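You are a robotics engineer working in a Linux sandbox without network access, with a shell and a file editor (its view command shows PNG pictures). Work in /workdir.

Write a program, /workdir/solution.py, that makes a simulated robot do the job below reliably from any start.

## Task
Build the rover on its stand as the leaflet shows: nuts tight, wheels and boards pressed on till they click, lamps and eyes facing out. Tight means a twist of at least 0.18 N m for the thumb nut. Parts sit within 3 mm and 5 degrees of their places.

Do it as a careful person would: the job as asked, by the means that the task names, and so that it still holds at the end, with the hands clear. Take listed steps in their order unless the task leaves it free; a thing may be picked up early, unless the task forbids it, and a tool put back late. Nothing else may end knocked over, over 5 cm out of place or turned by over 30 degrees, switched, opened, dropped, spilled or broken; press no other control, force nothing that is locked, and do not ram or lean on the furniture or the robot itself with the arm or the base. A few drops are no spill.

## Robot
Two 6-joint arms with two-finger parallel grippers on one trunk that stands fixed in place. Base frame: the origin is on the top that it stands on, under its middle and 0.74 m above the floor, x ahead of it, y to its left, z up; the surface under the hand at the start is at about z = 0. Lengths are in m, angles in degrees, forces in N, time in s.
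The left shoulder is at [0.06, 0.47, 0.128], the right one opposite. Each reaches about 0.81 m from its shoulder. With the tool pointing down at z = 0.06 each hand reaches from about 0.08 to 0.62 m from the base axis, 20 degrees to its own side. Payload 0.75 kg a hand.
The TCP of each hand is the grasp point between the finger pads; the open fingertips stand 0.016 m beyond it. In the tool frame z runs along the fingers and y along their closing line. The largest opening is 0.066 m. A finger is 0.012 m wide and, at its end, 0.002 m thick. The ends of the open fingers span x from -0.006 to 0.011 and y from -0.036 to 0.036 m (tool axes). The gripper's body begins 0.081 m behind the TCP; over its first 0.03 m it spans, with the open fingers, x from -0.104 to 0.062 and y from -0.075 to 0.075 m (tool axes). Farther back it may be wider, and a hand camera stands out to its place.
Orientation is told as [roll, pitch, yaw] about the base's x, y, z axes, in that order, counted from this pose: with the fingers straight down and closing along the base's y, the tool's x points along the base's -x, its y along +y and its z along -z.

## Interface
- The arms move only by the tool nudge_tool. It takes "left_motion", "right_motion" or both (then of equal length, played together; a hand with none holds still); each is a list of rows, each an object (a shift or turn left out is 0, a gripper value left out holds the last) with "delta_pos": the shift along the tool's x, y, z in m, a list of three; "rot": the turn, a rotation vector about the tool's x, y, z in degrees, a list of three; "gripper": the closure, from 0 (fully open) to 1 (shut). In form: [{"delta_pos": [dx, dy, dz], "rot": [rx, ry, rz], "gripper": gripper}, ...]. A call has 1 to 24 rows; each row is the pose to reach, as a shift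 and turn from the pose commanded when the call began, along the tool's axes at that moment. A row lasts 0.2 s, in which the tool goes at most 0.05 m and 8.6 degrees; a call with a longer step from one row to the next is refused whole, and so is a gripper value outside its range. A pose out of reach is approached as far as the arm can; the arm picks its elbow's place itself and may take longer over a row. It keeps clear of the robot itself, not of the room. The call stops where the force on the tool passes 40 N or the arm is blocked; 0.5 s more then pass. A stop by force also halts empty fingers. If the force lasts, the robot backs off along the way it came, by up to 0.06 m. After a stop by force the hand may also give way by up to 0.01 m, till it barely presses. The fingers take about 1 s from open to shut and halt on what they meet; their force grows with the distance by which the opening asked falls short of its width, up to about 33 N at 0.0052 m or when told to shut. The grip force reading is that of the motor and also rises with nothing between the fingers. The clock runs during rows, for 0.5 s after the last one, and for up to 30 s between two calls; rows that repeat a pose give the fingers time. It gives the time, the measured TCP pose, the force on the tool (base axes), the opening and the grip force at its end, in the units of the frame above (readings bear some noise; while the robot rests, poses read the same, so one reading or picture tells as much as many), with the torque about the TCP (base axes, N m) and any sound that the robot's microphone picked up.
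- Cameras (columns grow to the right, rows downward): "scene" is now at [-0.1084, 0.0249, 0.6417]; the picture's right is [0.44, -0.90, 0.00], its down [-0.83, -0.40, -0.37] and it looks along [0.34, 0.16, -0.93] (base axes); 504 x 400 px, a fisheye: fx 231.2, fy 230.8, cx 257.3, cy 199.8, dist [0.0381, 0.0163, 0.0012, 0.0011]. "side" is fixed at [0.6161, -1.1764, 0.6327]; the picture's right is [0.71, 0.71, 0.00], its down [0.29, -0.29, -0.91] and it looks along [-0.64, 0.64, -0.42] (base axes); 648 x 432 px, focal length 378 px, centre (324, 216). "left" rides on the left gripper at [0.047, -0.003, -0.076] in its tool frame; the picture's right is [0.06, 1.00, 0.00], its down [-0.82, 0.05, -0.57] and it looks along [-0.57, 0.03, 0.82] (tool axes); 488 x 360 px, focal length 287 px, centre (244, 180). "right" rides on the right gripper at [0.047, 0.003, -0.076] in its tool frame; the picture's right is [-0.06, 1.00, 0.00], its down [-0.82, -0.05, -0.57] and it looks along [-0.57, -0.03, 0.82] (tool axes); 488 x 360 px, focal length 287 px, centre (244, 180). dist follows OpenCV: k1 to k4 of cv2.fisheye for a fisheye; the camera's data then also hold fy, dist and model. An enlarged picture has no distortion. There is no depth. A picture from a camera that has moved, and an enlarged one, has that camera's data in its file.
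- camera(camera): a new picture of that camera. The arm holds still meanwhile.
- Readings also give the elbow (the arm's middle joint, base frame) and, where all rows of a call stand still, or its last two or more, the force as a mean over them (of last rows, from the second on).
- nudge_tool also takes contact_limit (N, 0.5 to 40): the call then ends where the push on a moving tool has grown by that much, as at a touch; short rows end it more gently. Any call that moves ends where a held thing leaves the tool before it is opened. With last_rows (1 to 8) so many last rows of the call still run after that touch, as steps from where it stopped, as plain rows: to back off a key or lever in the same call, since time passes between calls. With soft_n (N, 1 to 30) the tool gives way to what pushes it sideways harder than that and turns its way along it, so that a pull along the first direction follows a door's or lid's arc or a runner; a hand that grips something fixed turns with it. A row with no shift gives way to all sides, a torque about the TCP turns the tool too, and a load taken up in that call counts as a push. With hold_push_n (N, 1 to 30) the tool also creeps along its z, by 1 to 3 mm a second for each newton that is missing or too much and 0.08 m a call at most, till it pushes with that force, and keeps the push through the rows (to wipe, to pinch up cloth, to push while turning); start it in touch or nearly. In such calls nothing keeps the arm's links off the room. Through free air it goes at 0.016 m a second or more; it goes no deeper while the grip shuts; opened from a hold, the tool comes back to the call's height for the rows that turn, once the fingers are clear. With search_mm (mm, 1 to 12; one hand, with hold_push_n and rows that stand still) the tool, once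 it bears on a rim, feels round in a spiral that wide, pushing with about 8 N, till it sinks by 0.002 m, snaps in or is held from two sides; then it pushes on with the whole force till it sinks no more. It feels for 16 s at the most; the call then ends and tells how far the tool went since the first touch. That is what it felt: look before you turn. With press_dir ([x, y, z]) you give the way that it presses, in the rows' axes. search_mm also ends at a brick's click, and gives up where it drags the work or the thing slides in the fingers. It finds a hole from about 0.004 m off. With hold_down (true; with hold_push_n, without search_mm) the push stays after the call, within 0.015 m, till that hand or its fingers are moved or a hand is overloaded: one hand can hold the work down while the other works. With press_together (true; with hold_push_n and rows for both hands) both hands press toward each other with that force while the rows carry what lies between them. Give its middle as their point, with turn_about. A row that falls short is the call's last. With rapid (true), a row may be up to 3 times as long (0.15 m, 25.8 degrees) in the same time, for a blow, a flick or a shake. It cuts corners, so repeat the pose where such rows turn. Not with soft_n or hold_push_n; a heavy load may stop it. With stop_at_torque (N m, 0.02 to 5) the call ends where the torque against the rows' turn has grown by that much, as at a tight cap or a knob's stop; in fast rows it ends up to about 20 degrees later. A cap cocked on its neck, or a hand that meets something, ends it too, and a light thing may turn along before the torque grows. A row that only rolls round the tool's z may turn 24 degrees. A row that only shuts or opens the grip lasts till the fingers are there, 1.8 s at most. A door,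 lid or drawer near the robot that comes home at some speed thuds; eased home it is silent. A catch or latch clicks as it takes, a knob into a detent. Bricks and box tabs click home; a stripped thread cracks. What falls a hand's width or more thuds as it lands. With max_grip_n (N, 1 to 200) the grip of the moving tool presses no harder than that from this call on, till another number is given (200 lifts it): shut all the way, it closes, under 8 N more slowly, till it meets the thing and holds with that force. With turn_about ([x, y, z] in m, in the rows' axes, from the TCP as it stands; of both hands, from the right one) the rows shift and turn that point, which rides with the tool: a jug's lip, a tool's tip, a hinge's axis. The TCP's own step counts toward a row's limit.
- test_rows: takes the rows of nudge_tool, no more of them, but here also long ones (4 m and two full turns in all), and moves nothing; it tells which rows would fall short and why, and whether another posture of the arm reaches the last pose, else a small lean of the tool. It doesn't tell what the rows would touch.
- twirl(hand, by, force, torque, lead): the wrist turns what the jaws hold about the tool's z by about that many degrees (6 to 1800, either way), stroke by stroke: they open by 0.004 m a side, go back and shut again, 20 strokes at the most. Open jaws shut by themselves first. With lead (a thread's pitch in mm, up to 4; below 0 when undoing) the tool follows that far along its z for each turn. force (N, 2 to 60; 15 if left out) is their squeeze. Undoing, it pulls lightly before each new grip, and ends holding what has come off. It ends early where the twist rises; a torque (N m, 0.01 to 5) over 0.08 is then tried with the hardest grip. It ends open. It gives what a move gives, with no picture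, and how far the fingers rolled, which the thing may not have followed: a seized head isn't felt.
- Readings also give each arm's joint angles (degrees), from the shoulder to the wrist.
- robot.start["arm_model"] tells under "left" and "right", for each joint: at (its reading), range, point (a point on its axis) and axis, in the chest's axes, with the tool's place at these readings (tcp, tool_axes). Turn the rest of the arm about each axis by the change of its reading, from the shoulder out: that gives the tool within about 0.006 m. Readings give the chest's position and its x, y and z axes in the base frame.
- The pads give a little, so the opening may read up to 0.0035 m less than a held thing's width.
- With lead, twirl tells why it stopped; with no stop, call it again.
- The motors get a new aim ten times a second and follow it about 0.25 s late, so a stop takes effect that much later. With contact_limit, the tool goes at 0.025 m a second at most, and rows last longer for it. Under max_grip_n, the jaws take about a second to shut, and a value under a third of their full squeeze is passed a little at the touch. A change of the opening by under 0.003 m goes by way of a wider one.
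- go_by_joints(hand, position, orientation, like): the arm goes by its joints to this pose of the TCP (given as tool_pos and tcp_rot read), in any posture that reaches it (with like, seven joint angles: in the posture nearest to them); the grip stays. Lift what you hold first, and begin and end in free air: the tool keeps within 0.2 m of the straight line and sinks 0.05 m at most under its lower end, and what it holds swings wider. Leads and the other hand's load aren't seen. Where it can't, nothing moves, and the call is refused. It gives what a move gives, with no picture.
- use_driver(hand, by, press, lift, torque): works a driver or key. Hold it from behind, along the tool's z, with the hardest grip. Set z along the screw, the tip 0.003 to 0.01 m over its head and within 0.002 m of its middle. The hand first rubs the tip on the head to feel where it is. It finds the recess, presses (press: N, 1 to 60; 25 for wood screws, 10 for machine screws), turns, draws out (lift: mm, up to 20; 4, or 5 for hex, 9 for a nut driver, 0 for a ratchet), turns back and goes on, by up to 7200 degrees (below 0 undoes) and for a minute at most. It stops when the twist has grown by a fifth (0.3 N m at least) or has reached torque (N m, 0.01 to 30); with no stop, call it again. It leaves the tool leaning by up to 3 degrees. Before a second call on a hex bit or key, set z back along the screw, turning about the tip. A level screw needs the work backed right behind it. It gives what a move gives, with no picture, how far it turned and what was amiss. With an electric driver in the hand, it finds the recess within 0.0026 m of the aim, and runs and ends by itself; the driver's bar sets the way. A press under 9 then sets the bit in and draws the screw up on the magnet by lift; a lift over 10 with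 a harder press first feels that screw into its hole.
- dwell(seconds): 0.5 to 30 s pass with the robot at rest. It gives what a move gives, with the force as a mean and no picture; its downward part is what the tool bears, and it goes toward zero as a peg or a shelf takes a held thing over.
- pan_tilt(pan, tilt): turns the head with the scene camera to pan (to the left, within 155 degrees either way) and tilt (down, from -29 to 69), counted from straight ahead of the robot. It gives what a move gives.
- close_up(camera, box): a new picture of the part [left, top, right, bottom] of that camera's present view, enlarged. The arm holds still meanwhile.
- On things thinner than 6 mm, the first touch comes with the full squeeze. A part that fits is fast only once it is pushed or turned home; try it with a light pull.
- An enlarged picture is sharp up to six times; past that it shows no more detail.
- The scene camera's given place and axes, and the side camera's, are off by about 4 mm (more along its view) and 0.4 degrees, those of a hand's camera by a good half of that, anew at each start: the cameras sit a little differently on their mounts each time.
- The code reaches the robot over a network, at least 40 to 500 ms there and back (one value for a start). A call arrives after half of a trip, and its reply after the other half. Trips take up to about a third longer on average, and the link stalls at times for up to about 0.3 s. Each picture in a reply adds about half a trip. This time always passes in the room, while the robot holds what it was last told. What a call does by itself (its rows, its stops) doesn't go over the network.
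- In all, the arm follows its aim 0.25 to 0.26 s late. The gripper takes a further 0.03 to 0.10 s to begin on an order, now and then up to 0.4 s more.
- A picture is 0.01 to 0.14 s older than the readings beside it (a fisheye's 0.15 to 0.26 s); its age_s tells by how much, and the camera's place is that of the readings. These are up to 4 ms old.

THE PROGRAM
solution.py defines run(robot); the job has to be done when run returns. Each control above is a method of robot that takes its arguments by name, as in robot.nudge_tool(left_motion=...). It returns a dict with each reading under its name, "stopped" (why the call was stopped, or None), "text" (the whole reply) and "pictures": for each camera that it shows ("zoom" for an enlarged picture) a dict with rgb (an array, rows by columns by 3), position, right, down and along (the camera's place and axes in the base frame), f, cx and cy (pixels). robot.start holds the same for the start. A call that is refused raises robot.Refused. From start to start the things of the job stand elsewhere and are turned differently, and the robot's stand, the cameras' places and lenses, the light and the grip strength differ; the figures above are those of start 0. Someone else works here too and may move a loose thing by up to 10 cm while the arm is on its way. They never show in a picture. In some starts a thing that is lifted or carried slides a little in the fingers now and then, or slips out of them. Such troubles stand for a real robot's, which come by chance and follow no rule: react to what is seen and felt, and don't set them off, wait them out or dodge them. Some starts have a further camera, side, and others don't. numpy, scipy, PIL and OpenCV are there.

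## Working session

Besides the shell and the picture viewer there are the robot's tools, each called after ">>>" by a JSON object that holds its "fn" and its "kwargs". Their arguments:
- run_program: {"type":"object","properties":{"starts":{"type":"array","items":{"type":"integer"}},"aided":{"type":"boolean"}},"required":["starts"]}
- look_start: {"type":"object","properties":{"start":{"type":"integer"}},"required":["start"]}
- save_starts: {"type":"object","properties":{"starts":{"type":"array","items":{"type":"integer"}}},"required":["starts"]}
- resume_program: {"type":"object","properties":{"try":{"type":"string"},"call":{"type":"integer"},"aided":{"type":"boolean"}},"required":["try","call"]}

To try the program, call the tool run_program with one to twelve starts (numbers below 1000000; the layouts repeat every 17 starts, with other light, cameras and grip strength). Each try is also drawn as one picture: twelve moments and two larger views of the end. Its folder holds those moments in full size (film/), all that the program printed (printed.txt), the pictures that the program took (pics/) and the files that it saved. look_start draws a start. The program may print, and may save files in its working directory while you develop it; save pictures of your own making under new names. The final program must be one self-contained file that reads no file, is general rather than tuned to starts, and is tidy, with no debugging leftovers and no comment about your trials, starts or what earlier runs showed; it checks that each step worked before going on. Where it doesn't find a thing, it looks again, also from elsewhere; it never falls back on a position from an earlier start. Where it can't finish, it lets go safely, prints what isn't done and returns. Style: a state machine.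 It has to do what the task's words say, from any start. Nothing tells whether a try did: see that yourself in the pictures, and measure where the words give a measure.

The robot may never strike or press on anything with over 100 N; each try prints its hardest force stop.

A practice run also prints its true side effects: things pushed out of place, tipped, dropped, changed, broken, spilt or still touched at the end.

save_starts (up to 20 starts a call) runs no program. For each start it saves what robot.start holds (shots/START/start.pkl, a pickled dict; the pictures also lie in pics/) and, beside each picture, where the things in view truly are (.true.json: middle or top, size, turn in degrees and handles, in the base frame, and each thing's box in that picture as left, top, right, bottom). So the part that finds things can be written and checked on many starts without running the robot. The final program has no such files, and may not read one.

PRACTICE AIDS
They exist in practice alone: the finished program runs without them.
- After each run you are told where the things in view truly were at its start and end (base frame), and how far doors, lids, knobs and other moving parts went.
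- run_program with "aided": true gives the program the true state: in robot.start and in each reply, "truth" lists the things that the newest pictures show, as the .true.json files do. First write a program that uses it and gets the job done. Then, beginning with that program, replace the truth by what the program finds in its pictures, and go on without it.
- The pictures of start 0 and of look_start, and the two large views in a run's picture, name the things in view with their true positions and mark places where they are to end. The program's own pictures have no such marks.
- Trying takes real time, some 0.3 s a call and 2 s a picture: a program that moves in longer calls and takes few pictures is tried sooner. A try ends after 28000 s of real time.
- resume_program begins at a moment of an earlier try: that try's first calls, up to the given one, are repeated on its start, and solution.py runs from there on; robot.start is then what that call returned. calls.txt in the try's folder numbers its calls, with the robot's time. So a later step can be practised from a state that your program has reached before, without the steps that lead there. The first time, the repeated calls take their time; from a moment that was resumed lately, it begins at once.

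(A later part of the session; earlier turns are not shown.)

```bash
cd /workdir; cat src/e_arm.py
```

```text
# ---------------------------------------------------------------- the arms
# A hand's frame lies between the fingertips: y along the closing line, z up the fingers,
# x away from the hand's camera.

TCP_TO_HAND = shift(2.9, 0, 16) @ turn(y=180)


def tcp_pose(reply, side):
    axes = Rotation.from_euler('xyz', reply[side + '_tcp_rot'], degrees=True).as_matrix()
    return rigid(axes, np.multiply(reply[side + '_tool_pos'], 1e3)) @ turn(y=180)


def camera_pose(picture):
    return rigid(np.transpose([picture['right'], picture['down'], picture['along']]),
                 np.multiply(picture['position'], 1e3))


class Chain:
    """The kinematics of an arm's six joints."""

    JOINTS = [0, 1, 3, 4, 5, 6]
    LINK_KG = np.array([0, 0.8, 0.32, 0.41, 0.12, 0.65])

    def __init__(self, model, chest):
        self.at, self.limits = (np.array(model[key])[self.JOINTS] for key in ('at', 'range'))
        self.points = (np.array(model['point'])[self.JOINTS] + chest) * 1e3
        self.axes = unit(np.array(model['axis'])[self.JOINTS])
        self.hand = rigid(np.transpose(model['tool_axes']), np.add(model['tcp'], chest) * 1e3) @ TCP_TO_HAND
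        self.sense = np.sign(dot(self.axes[5], self.hand[:3, 2]))  # which way the last joint turns the hand

    def links(self, joints):
        """The hand's pose, and a point on each joint's axis with that axis."""
        pose, points, axes = np.eye(4), [], []
        for point, axis, angle in zip(self.points, self.axes, joints - self.at):
            points.append(carry(pose, point))
            axes.append(pose[:3, :3] @ axis)
            pose = pose @ pivot(point, axis * angle)
        return pose @ self.hand, np.array(points), np.array(axes)

    def forward(self, joints):
        return self.links(joints)[0]

    def jacobian(self, joints):
        """The hand's pose, and its motion along and about its own axes for a degree of each joint."""
        pose, points, axes = self.links(joints)
        rotation = pose[:3, :3]
        return pose, np.hstack([np.radians(np.cross(axes, pose[:3, 3] - points)) @ rotation, axes @ rotation]).T

    def inverse(self, goal, joints):
        for _ in range(25):
            pose, jacobian = self.jacobian(joints)
            miss = untwist(inv(pose) @ goal)
            if np.abs(miss).max() < 2e-3:
                break
            change = np.linalg.solve(jacobian.T @ jacobian + 1e-4 * np.eye(6), jacobian.T @ miss)
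            joints = joints + change / max(1, np.abs(change).max() / 25)
        return joints

    def loads(self, joints):
        """The torque of the arm's weight about each joint, in N m."""
        _, points, axes = self.links(joints)
        middles = (points + np.vstack([points[1:], points[-1:]])) / 2
        levers = np.array([self.LINK_KG[j:] @ (middles[j:] - points[j]) for j in range(6)])
        return dot(np.cross(levers, [0, 0, -9.81e-3]), axes)


class Calibration:
    """A Kalman filter for where a hand truly is: it learns each joint's offset and sag, the
    shoulder's place, and a rest that holds only near the present posture."""

    OFFSET, SAG, SHOULDER, REST = slice(0, 6), slice(6, 12), slice(12, 15), slice(15, 21)
    REST_DOUBT = np.array([1, 1, 1, 0.2, 0.2, 0.25])
    PLAY = np.array([0.15, 0.15, 0.15, 0.05, 0.05, 0.05])

    def __init__(self, kinematics, joints):
        self.chain, self.joints, self.state = kinematics, joints, np.zeros(21)
        self.state[self.SAG] = 0, 0.03, 0.2, 0, 0, 0
        self.covariance = np.diag(np.r_[[2.5] * 6, 0.01, 0.1, 0.3, 1, 1, 0.01, 6, 6, 3, self.REST_DOUBT] ** 2)

    def bend(self, joints):
        return self.state[self.OFFSET] + self.state[self.SAG] * self.chain.loads(joints)

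    def pose(self, joints):
        return (shift(*self.state[self.SHOULDER]) @ self.chain.forward(joints + self.bend(joints))
                @ twist(self.state[self.REST]))

    def inverse(self, pose, joints):
        goal = shift(*-self.state[self.SHOULDER]) @ pose @ inv(twist(self.state[self.REST]))
        bent = self.chain.inverse(goal, joints + self.bend(joints))
        return bent - self.bend(bent - self.bend(bent))

    def slopes(self, joints):
        pose, jacobian = self.chain.jacobian(joints + self.bend(joints))
        return np.hstack([jacobian, jacobian * self.chain.loads(joints),
                          np.vstack([pose[:3, :3].T, np.zeros((3, 3))]), np.eye(6)])

    def covariance_at(self, joints):
        """The covariance, grown by the way gone since the last look."""
        way = norm((joints - self.joints) * [1, 1, 1, 0.5, 0.5, 0.3])
        return self.covariance + np.diag(np.r_[np.zeros(15), self.REST_DOUBT ** 2 * (1 - np.exp(-way / 20))])

    def doubt(self, joints):
        slopes = self.slopes(joints)
        return np.sqrt(np.diag(slopes @ self.covariance_at(joints) @ slopes.T))

    def unsettle(self, point, place, angle):
        """Allow for the site being off by about `place`, and turned about `point` by about `angle`."""
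        ways = np.zeros((3, 21))
        ways[:2, self.SHOULDER] = place * np.eye(2, 3)
        ways[2, 0] = angle
        ways[2, self.SHOULDER] = np.radians(angle) * np.cross(self.chain.axes[0], self.chain.points[0] - point)
        self.covariance = self.covariance + ways.T @ ways

    def learn(self, joints, seen, covariance):
        before, self.covariance, self.joints = self.state, self.covariance_at(joints), joints
        for _ in range(3):
            slopes = self.slopes(self.joints)
            miss = untwist(inv(self.pose(self.joints)) @ seen) + slopes @ (self.state - before)
            gain = self.covariance @ slopes.T @ np.linalg.inv(
                slopes @ self.covariance @ slopes.T + covariance + np.diag(self.PLAY ** 2))
            self.state = before + gain @ miss
        self.covariance = (np.eye(21) - gain @ slopes) @ self.covariance


class Trouble(Exception):
    """Something did not work out."""


class Stopped(Trouble):
    """A move ended early."""


class Link:
    """Calls the robot and keeps the sounds that it tells of."""

    def __init__(self, robot):
        self.robot, self.start, self.sounds = robot, robot.start, []

    def call(self, control, **arguments):
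        try:
            reply = getattr(self.robot, control)(**arguments)
        except self.robot.Refused as refusal:
            raise Trouble(f'{control} was refused: {refusal}') from refusal
        self.sounds += re.findall(r'\w+', ' '.join(re.findall(r'heard: (.*)', reply['text'])))
        return reply


class Arm:
    """Moves a hand to true poses, leading each joint by what weight and friction hold back."""

    OPEN = 66.0
    LEAST_ELBOW_BEND = 27.0
    WALL_Y = 548.0  # the left elbow must stay short of the wall
    MAST_BERTH = 160.0  # how far a swinging hand keeps from the head's mast

    def __init__(self, link, side):
        self.link, self.side, start = link, side, link.start
        self.chain = Chain(start['arm_model'][side], start['chest position'])
        self.joints = np.array(start[side + '_joint angles'])[Chain.JOINTS]
        self.calibration, self.sites, self.site = Calibration(self.chain, self.joints), {}, None
        self.hand = Body(side + ' hand', shape=GRIPPER_BODY)
        mount = inv(tcp_pose(start, side) @ TCP_TO_HAND) @ camera_pose(start['pictures'][side])
        self.camera = Body(side, self.hand, mount)
        self.pads = Body('pads', self.hand)  # what a held part rides on
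        self.fingers = [Body('finger', self.hand, shape=finger_shape(s)) for s in (1, -1)]
        self.home = shift(340, np.sign(self.chain.points[0, 1]) * 380, 190)  # out of the head's view
        self.aim, self.trim, self.known = self.joints, np.zeros(6), set()
        self.note(start)

    def note(self, reply):
        """Take in the readings of a reply."""
        self.reply = reply
        rounded = np.array(reply[self.side + '_joint angles'])[Chain.JOINTS]
        pose, jacobian = self.chain.jacobian(rounded)
        weights = 1 / np.array([0.12, 0.12, 0.12, 0.04, 0.04, 0.04])
        miss, jacobian = untwist(inv(pose) @ tcp_pose(reply, self.side) @ TCP_TO_HAND) * weights, jacobian.T * weights
        self.joints = rounded + np.linalg.solve(jacobian @ jacobian.T + np.eye(6) / 0.04 ** 2, jacobian @ miss)
        self.hand.pose = self.calibration.pose(self.joints)
        self.set_opening(reply[self.side + '_gripper_width'] * 1e3)

    def work_at(self, site):
        """From now on, reckon the hand's pose against this tray or stand."""
        if site not in self.sites:
            self.sites[site] = copy.copy(self.calibration)
            self.sites[site].unsettle(site.pose[:3, 3], 3, 1)
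        self.site, self.calibration = site, self.sites[site]
        self.note(self.reply)

    def set_opening(self, opening):
        self.opening = opening
        for finger, s in zip(self.fingers, (1, -1)):
            finger.local = shift(y=s * opening / 2)

    def reset_aim(self):
        """Give the motors a known aim at the present pose, unless that is too near the robot's body."""
        self.aim = self.joints + self.drag(self.joints)[0]
        tcp = self.chain.forward(self.aim) @ inv(TCP_TO_HAND) @ turn(y=180)
        with suppress(Trouble):
            self.note(self.link.call(
                'go_by_joints', hand=self.side, position=(tcp[:3, 3] / 1e3).tolist(),
                orientation=Rotation.from_matrix(tcp[:3, :3]).as_euler('xyz', degrees=True).tolist(),
                like=list(self.reply[self.side + '_joint angles'])))

    # Postures

    def span(self, pose):
        """How far a pose is from the shoulder, as seen from above."""
        return norm((pose[:3, 3] - self.chain.points[0])[:2])

    def distance(self, pose):
        """The span, and a little more while the arm is parked."""
        return self.span(pose) + 100 * self.is_parked()

    def is_parked(self):
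        return norm((self.hand.pose - self.home)[:3, 3]) < 60

    def posture(self, pose):
        """The joint readings, elbow up, that put the hand at a pose."""
        out = pose[:3, 3] - self.chain.points[0]
        seed = np.array([np.degrees(np.arctan2(out[1], out[0])) * self.chain.axes[0, 2], 0, 100, 0, 80, 0])
        seed[5] = heading(inv(self.chain.forward(seed)) @ pose) * self.chain.sense
        joints = self.calibration.inverse(pose, seed)
        return np.r_[joints[:5], wrap(joints[5])]

    def strain(self, joints, pose):
        """1 where a pose stretches the arm or bends its wrist too far, -1 where its elbow nears the wall."""
        if (joints[2] < self.LEAST_ELBOW_BEND or joints[4] > self.chain.limits[4, 1] - 3
                or norm((self.calibration.pose(joints) - pose)[:3, 3]) > 1):
            return 1
        return -int(self.chain.links(joints + self.calibration.bend(joints))[1][2, 1] > self.WALL_Y)

    def reaches(self, pose, spare=4.0):
        joints, limits = self.posture(pose), self.chain.limits
        return not self.strain(joints, pose) and bool(np.all((joints > limits[:, 0] + spare) & (joints < limits[:, 1] - spare)))

    def may_pass(self, poses):
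        """Whether the robot would let the hand be aimed through these poses."""
        text = self.link.call('test_rows', **{self.side + '_motion': self.rows(poses)})['text']
        return 'fall short' not in text or ('another posture' in text and "robot's body" not in text)

    def clears_body(self, pose):
        """Whether the robot would let the hand go to a pose, with a little to spare."""
        joints, parked = self.posture(pose), self.posture(self.home)
        turning = [self.chain.forward(np.r_[parked[:5], angle]) for angle in np.linspace(self.aim[5], joints[5], 4)]
        offsets = (0, 0, 60), *product((-3.5, 3.5), (-3.5, 3.5), [-2])
        return self.may_pass(turning + [shift(*offset) @ self.chain.forward(joints) for offset in offsets])

    def leaned(self, pose):
        """The pose, leaned about the fingertips as far as it takes to ease the arm."""
        across = np.cross([0, 0, 1], unit((self.chain.points[0] - pose[:3, 3]) * [1, 1, 0]))
        for _ in range(20):
            strain = self.strain(self.posture(pose), pose)
            if not strain:
                break
            pose = pivot(pose[:3, 3], across * 3 * strain) @ pose
        return pose

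    def line(self, joints, goal):
        """Postures along the straight line from a posture to a pose."""
        first = self.calibration.pose(joints)
        way, postures = untwist(inv(first) @ goal), [joints]
        for share in np.linspace(0, 1, 2 + int(np.abs(way).max() / 6))[1:]:
            postures.append(self.calibration.inverse(first @ twist(way * share), postures[-1]))
        return postures

    def swing(self, joints, goal):
        """Postures along a level arc from a posture to a pose; a long one goes wide round the mast."""
        first, last, postures = self.calibration.pose(joints), self.posture(goal), []
        berth = self.MAST_BERTH * (norm(untwist(inv(first) @ goal) * [1, 1, 0, 1, 1, 2]) > 60)
        for between, height in zip(np.linspace(joints, last, 9), np.linspace(first[2, 3], goal[2, 3], 9)):
            pose = self.calibration.pose(between)
            outward = unit(pose[:2, 3]) * max(0, berth - norm(pose[:2, 3]))
            postures.append(self.calibration.inverse(self.leaned(shift(*outward, height - pose[2, 3]) @ pose), between))
        return postures + [last]

    def paced(self, postures, step):
        """One posture for each row: at most `step` mm apart, and closer at both ends."""
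        poses = [self.chain.forward(joints) for joints in postures]
        ways = np.array([untwist(inv(a) @ b) for a, b in zip(poses, poses[1:])])
        gone = np.r_[0, np.cumsum(np.maximum(np.linalg.norm(ways[:, :3], axis=1),
                                             np.linalg.norm(ways[:, 3:], axis=1) * max(1, step / 7.2)))]
        for count in range(1, 400):
            ramp = np.minimum(np.arange(count), 8)
            steps = np.minimum(step, np.minimum(4 * 2.5 ** ramp, 1.5 * 2.5 ** ramp[::-1]))
            if steps.sum() >= gone[-1]:
                break
        marks = np.cumsum(steps) / steps.sum() * gone[-1]
        return list(np.transpose([np.interp(marks, gone, column) for column in np.transpose(postures)]))

    # Aims

    def drag(self, joints):
        """The middle and the half width of the range in which each motor's aim leaves its joint at rest."""
        loads = self.chain.loads(joints)
        return (self.trim - 0.11 * loads - [0, 0.24, 0, 0, 0, 0],
                0.07 * np.abs(loads) + [0.1, 0.28, 0.1, 0.12, 0.15, 0.1])

    def rows(self, poses):
        """Poses as rows from the present aim. Their turns go on past half a turn."""
        back, rows, rot = TCP_TO_HAND @ inv(self.chain.forward(self.aim)), [], np.zeros(3)
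        for pose in poses:
            move, short_way = np.split(untwist(back @ pose @ inv(TCP_TO_HAND)), 2)
            long_way = short_way - 360 * unit(short_way)
            rot = long_way if norm(long_way - rot) < norm(short_way - rot) else short_way
            rows.append({'delta_pos': (move / 1e3).tolist(), 'rot': rot.tolist()})
        return rows

    def send(self, aims, opening=None, **options):
        """Give the motors these aims, one for each row."""
        queue, before, pace = [], self.aim, 3 if options.get('rapid') else 1
        for aim in aims:
            way = untwist(inv(self.chain.forward(before)) @ self.chain.forward(aim))
            queue += list(np.linspace(before, aim, 2 + int(max(norm(way[:3]) / 44, norm(way[3:]) / 8.2) / pace))[1:])
            before = aim
        for first in range(0, len(queue), 24):
            batch = queue[first:first + 24]
            rows = self.rows([self.chain.forward(aim) for aim in batch])
            if opening is not None:
                rows[0]['gripper'] = float(np.clip(1 - opening / self.OPEN, 0, 1))
            self.note(self.link.call('nudge_tool', **{self.side + '_motion': rows}, **options))
            self.aim = batch[-1]
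            if self.reply['stopped'] or re.search('commanded pose|out of reach', self.reply['text']):
                self.aim = self.joints
                raise Stopped(self.reply['stopped'] or 'out of reach')

    def follow(self, postures, opening=None, **options):
        """Go through postures, one for each row."""
        aims, before = [], self.joints
        lead = self.aim - self.joints - self.drag(self.joints)[0]
        for joints in postures:
            middle, friction = self.drag(joints)
            lead, before = np.clip(np.clip(lead, -friction, friction) + 8 * (joints - before), -friction, friction), joints
            aims.append(joints + middle + lead)
        self.send(aims, opening, **options)

    # Moves

    def move(self, goal, step=20.0, opening=None, free=True, **options):
        """Go straight to a pose. What a move through free air misses trims the next."""
        postures = self.paced(self.line(self.joints, goal), step)
        self.follow(postures, opening, **options)
        if free:
            self.trim = np.clip(0.9 * self.trim + 0.35 * (postures[-1] - self.joints), -0.5, 0.5)

    def travel(self, goal, height, opening=None):
        """Rise to a height, swing over, and come down to a pose."""
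        here = self.hand.pose
        postures = self.line(self.joints, self.leaned(shift(z=max(0, height - here[2, 3])) @ here))
        postures += self.swing(postures[-1], self.leaned(shift(z=max(0, height - goal[2, 3])) @ goal))
        postures += self.line(postures[-1], self.leaned(goal))
        self.trim = self.trim / 2
        self.follow(self.paced(postures, 36), opening)

    def wiggle(self, goal, way, radius):
        """Circle round a pose, across a way, and end in its middle."""
        first = unit(np.cross(way, [0.3, 0.5, 0.8]))
        postures = [self.joints]
        for row in range(1, 23):
            out = np.cos(row) * first + np.sin(row) * np.cross(way, first)
            postures.append(self.calibration.inverse(shift(*radius * np.sin(np.pi * row / 22) * out) @ goal, postures[-1]))
        self.follow(postures[1:])

    def settle(self, goal, across, along, way=(0, 0, 1), tries=6):
        """Move to a pose again and again till the hand is near enough, across and along a way."""
        for _ in range(tries):
            miss = goal[:3, 3] - self.hand.pose[:3, 3]
            turned = norm(untwist(inv(goal) @ self.hand.pose)[3:])
            if norm(np.cross(miss, way)) < across and abs(dot(miss, way)) < along and turned < 0.8:
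                break
            self.move(goal, 2)

    def relax(self):
        """Take off any push."""
        self.send(np.linspace(self.aim, self.joints + self.drag(self.joints)[0], 3)[1:])

    def grip(self, opening, **options):
        self.send([self.aim] * 2, opening, **options)

    # The wrist. Its angles count anticlockwise as seen from above.

    def wrist(self, joints):
        return self.chain.sense * joints[5]

    def rolled(self, wrist):
        """The present aim with the wrist at an angle."""
        return np.r_[self.aim[:5], self.chain.sense * wrist]

    def roll(self, wrist, opening, **options):
        """Set the opening, then turn the wrist alone to an angle."""
        aims = np.linspace(self.aim, self.rolled(wrist), 2 + int(abs(wrist - self.wrist(self.aim)) / 23))
        self.send(aims, opening, rapid=True, **options)

    def farthest_roll(self, most):
        """The angle to which the wrist can go, by up to `most`, before the hand nears the head's mast."""
        wrist, nearer = self.wrist(self.aim), shift(*-6 * unit(self.hand.pose[:2, 3]))
        for by in most * np.array([1, 0.8, 0.6, 0.4]):
            if self.may_pass([nearer @ self.chain.forward(self.rolled(wrist + angle)) for angle in np.linspace(0, by, 21)[1:]]):
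                return wrist + by
        return wrist + 0.2 * most

    def twist(self):
        """The torque that the wrist bears beyond its friction, from its motor and from its lag, in N m."""
        return (self.reply[self.side + '_wrist_torque'][2] + 0.125 * self.wrist(self.joints - self.aim)) / 2 - 0.06
```

```bash
cd /workdir; cat src/f_bench.py
```

```text
# ---------------------------------------------------------------- the bench

FLAT = np.array([1, 1, 0, 0, 0, 1.0])  # the ways in which a resting thing can move


@dataclass
class Guess:
    """Where a part may be: `rise` higher than thought and turned by `nod` about y, give or take `doubt` along
    and about each axis. To be believed, a guess has to meet more of the part's edges by the share `handicap`."""

    doubt: tuple
    handicap: float = 0.0
    rise: float = 0.0
    nod: float = 0.0


UNMOVED = (Guess((0.7, 0.7, 0.1, 0.1, 0.1, 1)),)
RESTING = Guess((2, 2, 0.3, 0.2, 0.2, 3)), Guess((5, 5, 0.5, 1, 1, 10), 0.1)
FALLEN = Guess((4, 4, 0.5, 1, 1, 8)), Guess((4, 4, 5, 12, 12, 8), 0.15)
GRIPPED = Guess((0.7, 0.4, 0.15, 0.3, 0.7, 0.7)), Guess((2.5, 0.5, 0.5, 1, 1, 1), 0.1)
SEATED = (*UNMOVED, *(Guess((3, 3, 3, 6, 6, 6), 0.13, rise) for rise in (0, 4)))
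PERCHED = (*UNMOVED, *(Guess((3, 3, 3, 6, 6, 6), 0.03, rise) for rise in (0, 4)))
CARRIED = (Guess((0.12, 0.3, 0.5, 0.3, 0.8, 0.5)),
           *(Guess((0.2, 0.3, 1.2, 0.3, 0.8, 0.5), 0.05, rise) for rise in (-1.5, -3.5, -6)),
           *(Guess((0.2, 0.3, 1.5, 0.3, 0.8, 0.5), 0.12, rise) for rise in (2.5, 6, 11, 16)),
           Guess((2.5, 0.5, 2, 1, 0.8, 1), 0.12),
           *(Guess((2, 0.5, 2, 1, 8, 1), 0.3, nod=nod) for nod in (-12, 12)))


def fisheye_pixel(picture, point):
    x, y, z = carry(inv(camera_pose(picture)), point)
    angle = np.arctan2(np.hypot(x, y), z)
    radius = angle * (1 + picture['dist'] @ angle ** np.array([2, 4, 6, 8])) / np.hypot(x, y)
    return np.array([picture['cx'] + picture['f'] * radius * x, picture['cy'] + picture['fy'] * radius * y])


def grid(x, y, z, pitch):
    xs, ys = np.meshgrid(np.arange(*x, float(pitch)), np.arange(*y, float(pitch)), indexing='ij')
    return np.stack([xs, ys, np.full_like(xs, z)], axis=-1)


def grown(mask, by):
    return cv2.dilate(mask.astype(np.uint8), np.ones((2 * by + 1,) * 2, np.uint8)) > 0


def tints(image):
    """Brightness and two colour differences, which count for more."""
    return image.astype(np.float32) @ np.array([[0.33, 1, 0.75], [0.33, -1, 0.75], [0.33, 0, -1.5]], np.float32)


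class Chart:
    """The pictures taken from the place of the first, drawn as a map of a level plane."""

    def __init__(self, views, x, y, height, pitch):
        self.eye, self.height, self.pitch = views[0].camera.pose[:3, 3], height, pitch
        self.points = grid(x, y, height, pitch)
        self.image, best = np.zeros(self.points.shape) + WOOD, np.full(self.points.shape[:2], np.inf)
        self.interest = np.ones(best.shape, np.float32)
        for view in views:
            pixels = view.project(self.points)[0]
            off_centre = np.abs(pixels - view.centre).max(-1)
            better = view.contains(pixels, 0) & (off_centre < best) & (norm(view.camera.pose[:3, 3] - self.eye) < 5)
            blurred = cv2.GaussianBlur(view.smooth, (0, 0), 0.4 * pitch)
            self.image[better], best[better] = view.sample(pixels, blurred)[better], off_centre[better]

    def paint(self, bodies, points):
        """Which points of the plane the bodies cover, and with what colour."""
        _, which, _, colour = cast(bodies, self.eye, unit(points.reshape(-1, 3) - self.eye))
        return (which >= 0).reshape(points.shape[:2]), np.nan_to_num(colour, nan=120).reshape(points.shape)

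    def blank(self, bodies):
        """Paint things that are already found out of the map."""
        inside = grown(self.paint(bodies, self.points)[0], 2)
        ring = grown(inside, 4) & ~inside
        if ring.any():
            self.image[inside] = np.median(self.image[ring], axis=0)

    def compare(self, earlier, bodies):
        """Lose interest in what looks as on an earlier map, unless one of the bodies lay there."""
        change = np.linalg.norm(cv2.GaussianBlur(tints(self.image - earlier.image), (0, 0), 1), axis=-1)
        self.interest[:] = np.maximum(np.clip(change / 10 - 0.5, 0, 1), self.paint(bodies, self.points)[0])

    def match(self, bodies, ground, reach):
        """How much the bodies look like the map at best, and the shift within `reach` that takes them there."""
        corners = np.vstack([body.corners for body in bodies]) - self.eye
        corners = self.eye + corners * (self.height - self.eye[2]) / corners[:, 2:]
        points = grid(*zip(corners.min(0)[:2] - 4 * self.pitch, corners.max(0)[:2] + 4 * self.pitch), self.height, self.pitch)
        points = points[:len(self.points), :self.points.shape[1]]
        covered, colour = self.paint(bodies, points)
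        portrait = cv2.GaussianBlur(tints(np.where(covered[..., None], colour, ground)), (0, 0), 0.7)
        score = cv2.matchTemplate(tints(self.image), portrait, cv2.TM_CCOEFF_NORMED, mask=grown(covered, 3).astype(np.uint8))
        score = np.where(np.abs(score) < 1, score, 0) * cv2.matchTemplate(self.interest, np.float32(covered / covered.sum()), cv2.TM_CCORR)
        shifts = self.points[:len(score), :score.shape[1]] - points[0, 0]
        score = np.where(np.linalg.norm(shifts, axis=-1) < reach, score, -1)
        return score.max(), shift(*shifts.reshape(-1, 3)[score.argmax()])


class Bench:
    """What stands where, as the cameras tell it."""

    AREA = (-140, 420), (-520, 520)
    LOOSE = 'chassis', 'left motor', 'right motor', 'deck'  # they carry other parts, and have play in their seats

    def __init__(self, link, arms):
        self.link, self.arms = link, arms
        self.table = Body('table', shape=Shape(Solid((-200, 600), (-600, 600), (-200, 0), WOOD, weight=0), spacing=50))
        self.head = Body('scene')
        self.stand = Body('stand', shape=stand_shape())
        self.trays, self.parts = [], []
        for name, (shape, parts) in PACKING.items():
            self.trays.append(Body(name, shape=shape))
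            self.parts += [Body(key, self.trays[-1], place, form) for key, (form, place) in parts.items()]
        self.sites = [*self.trays, self.stand]
        self.things = [*self.sites, *self.parts]
        self.scene = [self.table, *self.things]
        self.named = {thing.name: thing for thing in self.things}
        self.first_views, self.first_parts = [], []

    def group(self, base):
        return [thing for thing in self.things if thing.rides_on(base)]

    def site_of(self, thing):
        return next(site for site in self.sites if thing.rides_on(site))

    def site_near(self, point):
        return min(self.sites, key=lambda site: site.shape.distance(carry(inv(site.pose), [point]), 1e3))

    def packed(self, part):
        """Where a part lay in its tray."""
        return next(self.named[tray].pose @ parts[part.name][1] for tray, (_, parts) in PACKING.items() if part.name in parts)

    def top(self, site):
        return max(thing.corners[:, 2].max() for thing in self.group(site))

    def ground(self, spot):
        """The height of the table or of a tray's floor."""
        return TRAY_FLOOR * any(tray.shape.distance(carry(inv(tray.pose), [[*spot, 1]]), 1) < 0 for tray in self.trays)

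    # How far a step has got

    def seat(self, step):
        return self.named[step.base].pose @ step.seat

    def way(self, step):
        return self.named[step.base].pose[:3, :3] @ step.way

    def short(self, step):
        """How far the part still has to go."""
        return dot((self.seat(step) - self.named[step.part].pose)[:3, 3], self.way(step))

    def is_within(self, step, short):
        """Whether the part is in line with its seat, turned as it should be, and at most this far short of it."""
        seat, pose, way = self.seat(step), self.named[step.part].pose, self.way(step)
        turns = np.array([untwist(pose @ like @ inv(seat))[3:] for like in step.likes])
        turned = np.linalg.norm(np.cross(turns, way) if step.is_round else turns, axis=1).min()
        return turned < 4 and norm(np.cross((pose - seat)[:3, 3], way)) < 2.5 and -2 < self.short(step) < short

    def is_entered(self, step):
        return self.is_within(step, max(2.5, step.entry - 2.5))

    def is_home(self, step):
        return self.is_within(step, 2)

    # From the head

    def overview(self, points=((120, 270, 0), (120, 0, 0), (120, -270, 0))):
        """Enlarged pictures from the head around points, and the head's pose as it is told."""
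        wide = self.link.call('camera', camera='scene')['pictures']['scene']
        views = []
        for point in points:
            middle = np.clip(fisheye_pixel(wide, point), 66, np.array(wide['rgb'].shape[1::-1]) - 66)
            box = [int(v) for v in (*(middle - 66), *(middle + 66))]
            picture = self.link.call('close_up', camera='scene', box=box)['pictures']['zoom']
            views.append(View(picture, Body('zoom', self.head, inv(camera_pose(wide)) @ camera_pose(picture))))
        return views, camera_pose(wide)

    def sweep(self, site, chart, reach, most):
        """Shift a site within `reach`, and turn it by up to `most`, to where it looks most like the map."""
        for angles in np.arange(-most, most, 9), np.arange(-6, 7, 2):
            first, tried = site.pose, []
            for angle in angles:
                site.pose = first @ turn(z=angle)
                score, move = chart.match(self.group(site), WOOD, reach)
                tried.append((score, move @ site.pose))
            site.pose, reach = max(tried, key=itemgetter(0))[1], 30

    def survey(self):
        """Find both trays and the stand. Tells whether all three are sure."""
        views, self.head.pose = self.overview()
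        chart = Chart(views, *self.AREA, 8, 4)
        for site in self.sites:
            site.pose = shift(*np.mean(self.AREA, axis=1))
            self.sweep(site, chart, np.inf, 90 if site is self.stand else 180)
            chart.blank(self.group(site))
            Fit(views, self.group(site), [self.table, *self.group(site)], {site: FLAT * 5}, (8, 4))
        free = {self.head: [4, 4, 6, 0.4, 0.4, 0.4], **{site: FLAT * 50 for site in self.sites}}
        fit = Fit(views, self.things, self.scene, free, (5, 3))
        self.first_views, self.first_parts = views, [Body(part.name, None, part.pose, part.shape) for part in self.parts]
        return all(fit.match(self.group(site))[0] > 0.45 for site in self.sites)

    def refind(self, site):
        """See whether a tray or the stand has been moved. The last millimetres are left to the hands."""
        chart, before = Chart(self.overview()[0], *self.AREA, 8, 4), site.pose
        for other in self.sites:
            if other is not site:
                chart.blank(self.group(other))
        self.sweep(site, chart, 160, 63)
        fit = self.locate(self.overview([site.middle])[0], self.group(site), site, FLAT * 5,
                          [np.eye(4), inv(site.pose) @ before], 10)
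        moved = fit.match()[0] > 0.45 and norm(untwist(inv(before) @ site.pose)) > 4
        if not moved:
            site.pose = before
        for arm in self.arms:
            if site in arm.sites:
                arm.sites[site].unsettle(site.pose[:3, 3], 3, 1)
                arm.known.discard(site)

    # From a hand

    def views(self, arm, part=None):
        """A picture from a hand's camera, and an enlarged one of a small part."""
        wide = self.link.call('camera', camera=arm.side)['pictures'][arm.side]
        views = [View(wide, arm.camera, arm.fingers)]
        if part is not None and part.shape.size < LARGE:
            size = 2 * views[0].centre + 1
            half = size / (5.2 if part.shape.size < 45 else 3.8)
            middle = np.clip(views[0].project(part.middle)[0], half, size - half)
            box = [int(v) for v in (*(middle - half), *(middle + half))]
            picture = self.link.call('close_up', camera=arm.side, box=box)['pictures']['zoom']
            views.append(View(picture, Body('zoom', arm.camera, inv(camera_pose(wide)) @ camera_pose(picture)), arm.fingers))
        return views

    def locate(self, views, bodies, mover, doubt, offsets=(np.eye(4),), slide=0):
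        """Fit `mover` from each offset in turn till one is good, and keep the best."""
        first, wide, tried = mover.local, [view for view in views if view.f < 1.5 * views[0].f], []
        for offset in offsets:
            mover.local = first @ offset
            fit = Fit(wide, bodies, self.scene, {mover: doubt}, (12, 6, 4) if slide > 20 else (6, 4), slide)
            tried.append((fit.match()[0], mover.local))
            if tried[-1][0] > 0.72:
                break
        mover.local = max(tried, key=itemgetter(0))[1]
        return Fit(views, bodies, self.scene, {mover: doubt}, (5, 3))

    def locate_part(self, views, part, guesses):
        """Correct where a part is, with what rides on it, by the best of the guesses. Their doubts hold
        for the pads that hold the part, or else for level axes through its middle. Gives the share of
        its edges that were met, less the handicap."""
        base = mover = part.parent
        if all(base is not arm.pads for arm in self.arms):
            mover = Body('middle', local=shift(*part.middle))
        part.attach(mover)
        first, best = mover.pose, (-1, mover.pose)
        for guess in guesses:
            if best[0] < 0.98 - guess.handicap:
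                mover.pose = shift(z=guess.rise) @ first @ turn(y=guess.nod)
                slide = (0, 8, 22)[np.searchsorted([0.5, 2], max(guess.doubt[:3]))]
                share = self.locate(views, self.group(part), mover, guess.doubt, slide=slide).match()[0]
                best = max(best, (share - guess.handicap, mover.pose), key=itemgetter(0))
        share, mover.pose = best
        part.attach(base)
        return share

    def locate_hand(self, arm, views, but=None):
        """Correct where a hand is from what its camera sees of its site. Gives the share of the
        site's edges that were met; one part may be left out of that."""
        doubt = 1.3 * arm.calibration.doubt(arm.joints) + [0.3, 0.3, 0.1, 0.03, 0.03, 0.1]
        offsets = [twist(doubt * [0, 0, up, 0, 0, about]) for up in (0, 0.6, -0.6) for about in (0, 0.8, -0.8)]
        sure, group = doubt[:3].max() < 1.5, self.group(arm.site)
        fit = self.locate(views, group, arm.hand, doubt, offsets[:1] if sure else offsets,
                          0 if sure else np.clip(4 * doubt[:3].max(), 10, 50))
        if arm.site is self.stand and fit.match()[0] > 0.4:
            play = {part: FLAT * 0.25 for part in group if part.name in self.LOOSE and part is not but}
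            fit = Fit(views, group, self.scene, {arm.hand: doubt, **play}, (5, 3))
        share, seen = fit.match([thing for thing in group if not thing.rides_on(but)])
        share = max(share, fit.match()[0])
        if share > 0.5:
            arm.calibration.learn(arm.joints, arm.hand.pose, 2 * fit.covariance[:6, :6])
        arm.note(arm.reply)
        return share if seen > 40 else 1.0

    def locate_camera(self, arm):
        """Correct how a camera sits on its hand from the open fingers. Tells whether they were seen."""
        arm.set_opening(Arm.OPEN + 0.15)
        views = self.views(arm, Body('gap', arm.hand, shape=Shape(Solid(span(5), span(Arm.OPEN / 2), span(5), ANY))))
        Fit(views[:1], arm.fingers, [], {arm.camera: [3, 3, 3, 0.01, 0.01, 0.2]}, (14, 8, 4), slide=20)
        return Fit(views, arm.fingers, [], {arm.camera: [3, 3, 3, 0.05, 0.05, 0.2]}, (6, 4, 3)).match()[0] > 0.6

    # Lost parts

    def candidates(self, part, views, centre, radius, pitch, before):
        """Scored poses in which a part may lie within a radius of a point, the likeliest first.
        It is a little likelier to stand upright, and to be turned as in the pose `before`."""
        reach = radius + 0.75 * part.shape.size
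        plane = span(min(reach, 330), centre[0]), span(reach, centre[1]), centre[2], pitch
        chart, found = Chart(views, *plane), []
        if views[0].camera.rides_on(self.head):
            chart.compare(Chart(self.first_views, *plane), self.first_parts)
        for other in self.parts:
            if other is not part and (not other.rides_on(self.stand) or other.shape.size == part.shape.size):
                chart.blank([other])
        for score, pose in self.lookalikes(part, chart, centre, radius, heading(before)):
            for part.pose in self.landings(part, pose, chart.eye):
                share = self.locate_part(views, part, FALLEN)
                seen = sum(Edges(view, [part], self.scene).weight.sum() for view in views)
                sunk = max(0, self.ground(part.middle[:2]) - part.shape.lowest(part.pose) - 2)
                odds = (1 + 0.05 * (lean(part.pose) < 30) + 0.07 * (norm(untwist(inv(before) @ part.pose)[3:]) < 50)
                        + 0.25 * self.label(part, views)) / (1 + (sunk / 6) ** 2)
                found.append((share * np.sqrt(score) * (seen / 100) ** 0.2 * odds, part.pose))
        return distinct(found, part.shape, 20, 360)

    def lookalikes(self, part, chart, centre, radius, first_angle):
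        """For each way in which a part can lie, the scored poses in which it looks most like the map."""
        rests, scored = [part.pose], []
        for rest in np.eye(4), *part.shape.resting_poses():
            if all(norm((rest - other)[2, :3]) > 0.06 for other in rests):
                rests.append(turn(z=first_angle) @ rest)
        for rest in rests:
            rough = []
            for angle, ground in product(range(0, 360, 12), (GREY, WOOD)):
                part.pose = turn(z=angle) @ rest
                part.pose = shift(*centre - part.middle) @ part.pose
                score, move = chart.match([part], ground, radius)
                rough.append((max(score, 0) + 0.02 * (angle == 0), move @ part.pose))
            scored += distinct(rough, part.shape, 12, 50)[:5]
        best = max(score for score, _ in scored)
        return [(score, pose) for score, pose in scored if score > 0.5 * best]

    def landings(self, part, pose, eye):
        """The pose, shifted along the line of sight till the part first touches something, and till it
        reaches what lies behind its middle. On the stand, where a part may be let in, also the pose itself."""
        middle = carry(pose, part.shape.middle)
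        ray = unit(middle - eye)
        behind = eye[2] + ray[2] * cast([thing for thing in self.scene if not thing.rides_on(part)], eye, ray[None])[0][0]
        low = (behind if behind > 15 else self.ground(middle[:2])) - part.shape.lowest(pose)
        rises = [next((rise for rise in low + np.arange(40, 0, -2)
                       if self.clearance(part, shift(*ray * (rise - 2) / ray[2]) @ pose) < -0.7), low)]
        for rise in [low, 0] if behind > 15 and middle[2] > 30 else [low]:
            if min(abs(rise - other) for other in rises) > 3:
                rises.append(rise)
        return [shift(*ray * rise / ray[2]) @ pose for rise in rises]

    def label(self, part, views):
        """1 if the views show the print on the battery's top, -1 if that face is plain, else 0."""
        if part.shape is not BATTERY:
            return 0
        points, contrasts = carry(part.pose, grid(span(20), span(10), BATTERY.hi[2], 1)), []
        for view in views:
            eye, pixels = view.camera.pose[:3, 3], view.project(points)[0]
            rays = unit(points.reshape(-1, 3) - eye)
            seen = (rays @ part.pose[:3, 2] < -0.3) & view.contains(pixels, 2).ravel()
            seen &= cast([part, *self.scene, *view.fingers], eye, rays)[1] == 0
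            if seen.mean() > 0.6:
                red = np.log(view.sample(pixels)[..., 0] + 10)
                contrasts.append(np.median(np.abs(red - cv2.GaussianBlur(red, (0, 0), 3)).ravel()[seen]))
        return int(np.sign(max(contrasts) - 0.06)) if contrasts else 0

    # Room

    def room(self, arm, pose, opening, but=None):
        """The room that a hand would have at a pose, leaving out a part and what rides on it."""
        pieces = [(arm.hand.shape, pose)]
        pieces += [(finger.shape, pose @ shift(y=s * opening / 2)) for finger, s in zip(arm.fingers, (1, -1))]
        return min(thing.shape.gap(shape, inv(thing.pose) @ place)
                   for thing in self.scene if not thing.rides_on(but) for shape, place in pieces)

    def is_free(self, part, pose):
        """Whether a part could be set down at a pose."""
        return self.clearance(part, shift(z=3) @ pose) > 2.5

    def clearance(self, part, pose):
        return min(thing.shape.gap(part.shape, inv(thing.pose) @ pose) for thing in self.things if not thing.rides_on(part))

    def hang(self, arm, pose):
        """How far below the fingertips the hand or what it holds would reach at a pose, with some to spare."""
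        held = [thing for thing in (arm.hand, *self.things) if thing.rides_on(arm.hand)]
        lowest = min(carry(pose @ inv(arm.hand.pose), thing.corners)[:, 2].min() - 0.1 * thing.shape.size for thing in held)
        return max(0, pose[2, 3] - lowest)

    def travel_height(self, arm, goal):
        """How high the fingertips must go to pass over all things on the way to a pose."""
        way = np.linspace(arm.hand.pose[:2, 3], goal[:2, 3], 12)
        tops = [thing.corners[:, 2].max() for thing in self.things if not thing.rides_on(arm.hand)
                and np.linalg.norm(way[:, None] - thing.corners[:, :2], axis=-1).min() < 130]
        return max(tops, default=0) + max(self.hang(arm, arm.hand.pose), self.hang(arm, goal)) + 20


def distinct(scored, shape, apart, turned):
    """Scored poses of a shape, best first, without those that are much like a better one."""
    kept = []
    for score, pose in sorted(scored, key=itemgetter(0), reverse=True):
        if all(norm(carry(pose - other, shape.middle)) > apart or norm(untwist(inv(other) @ pose)[3:]) > turned
               for _, other in kept):
            kept.append((score, pose))
    return kept
```

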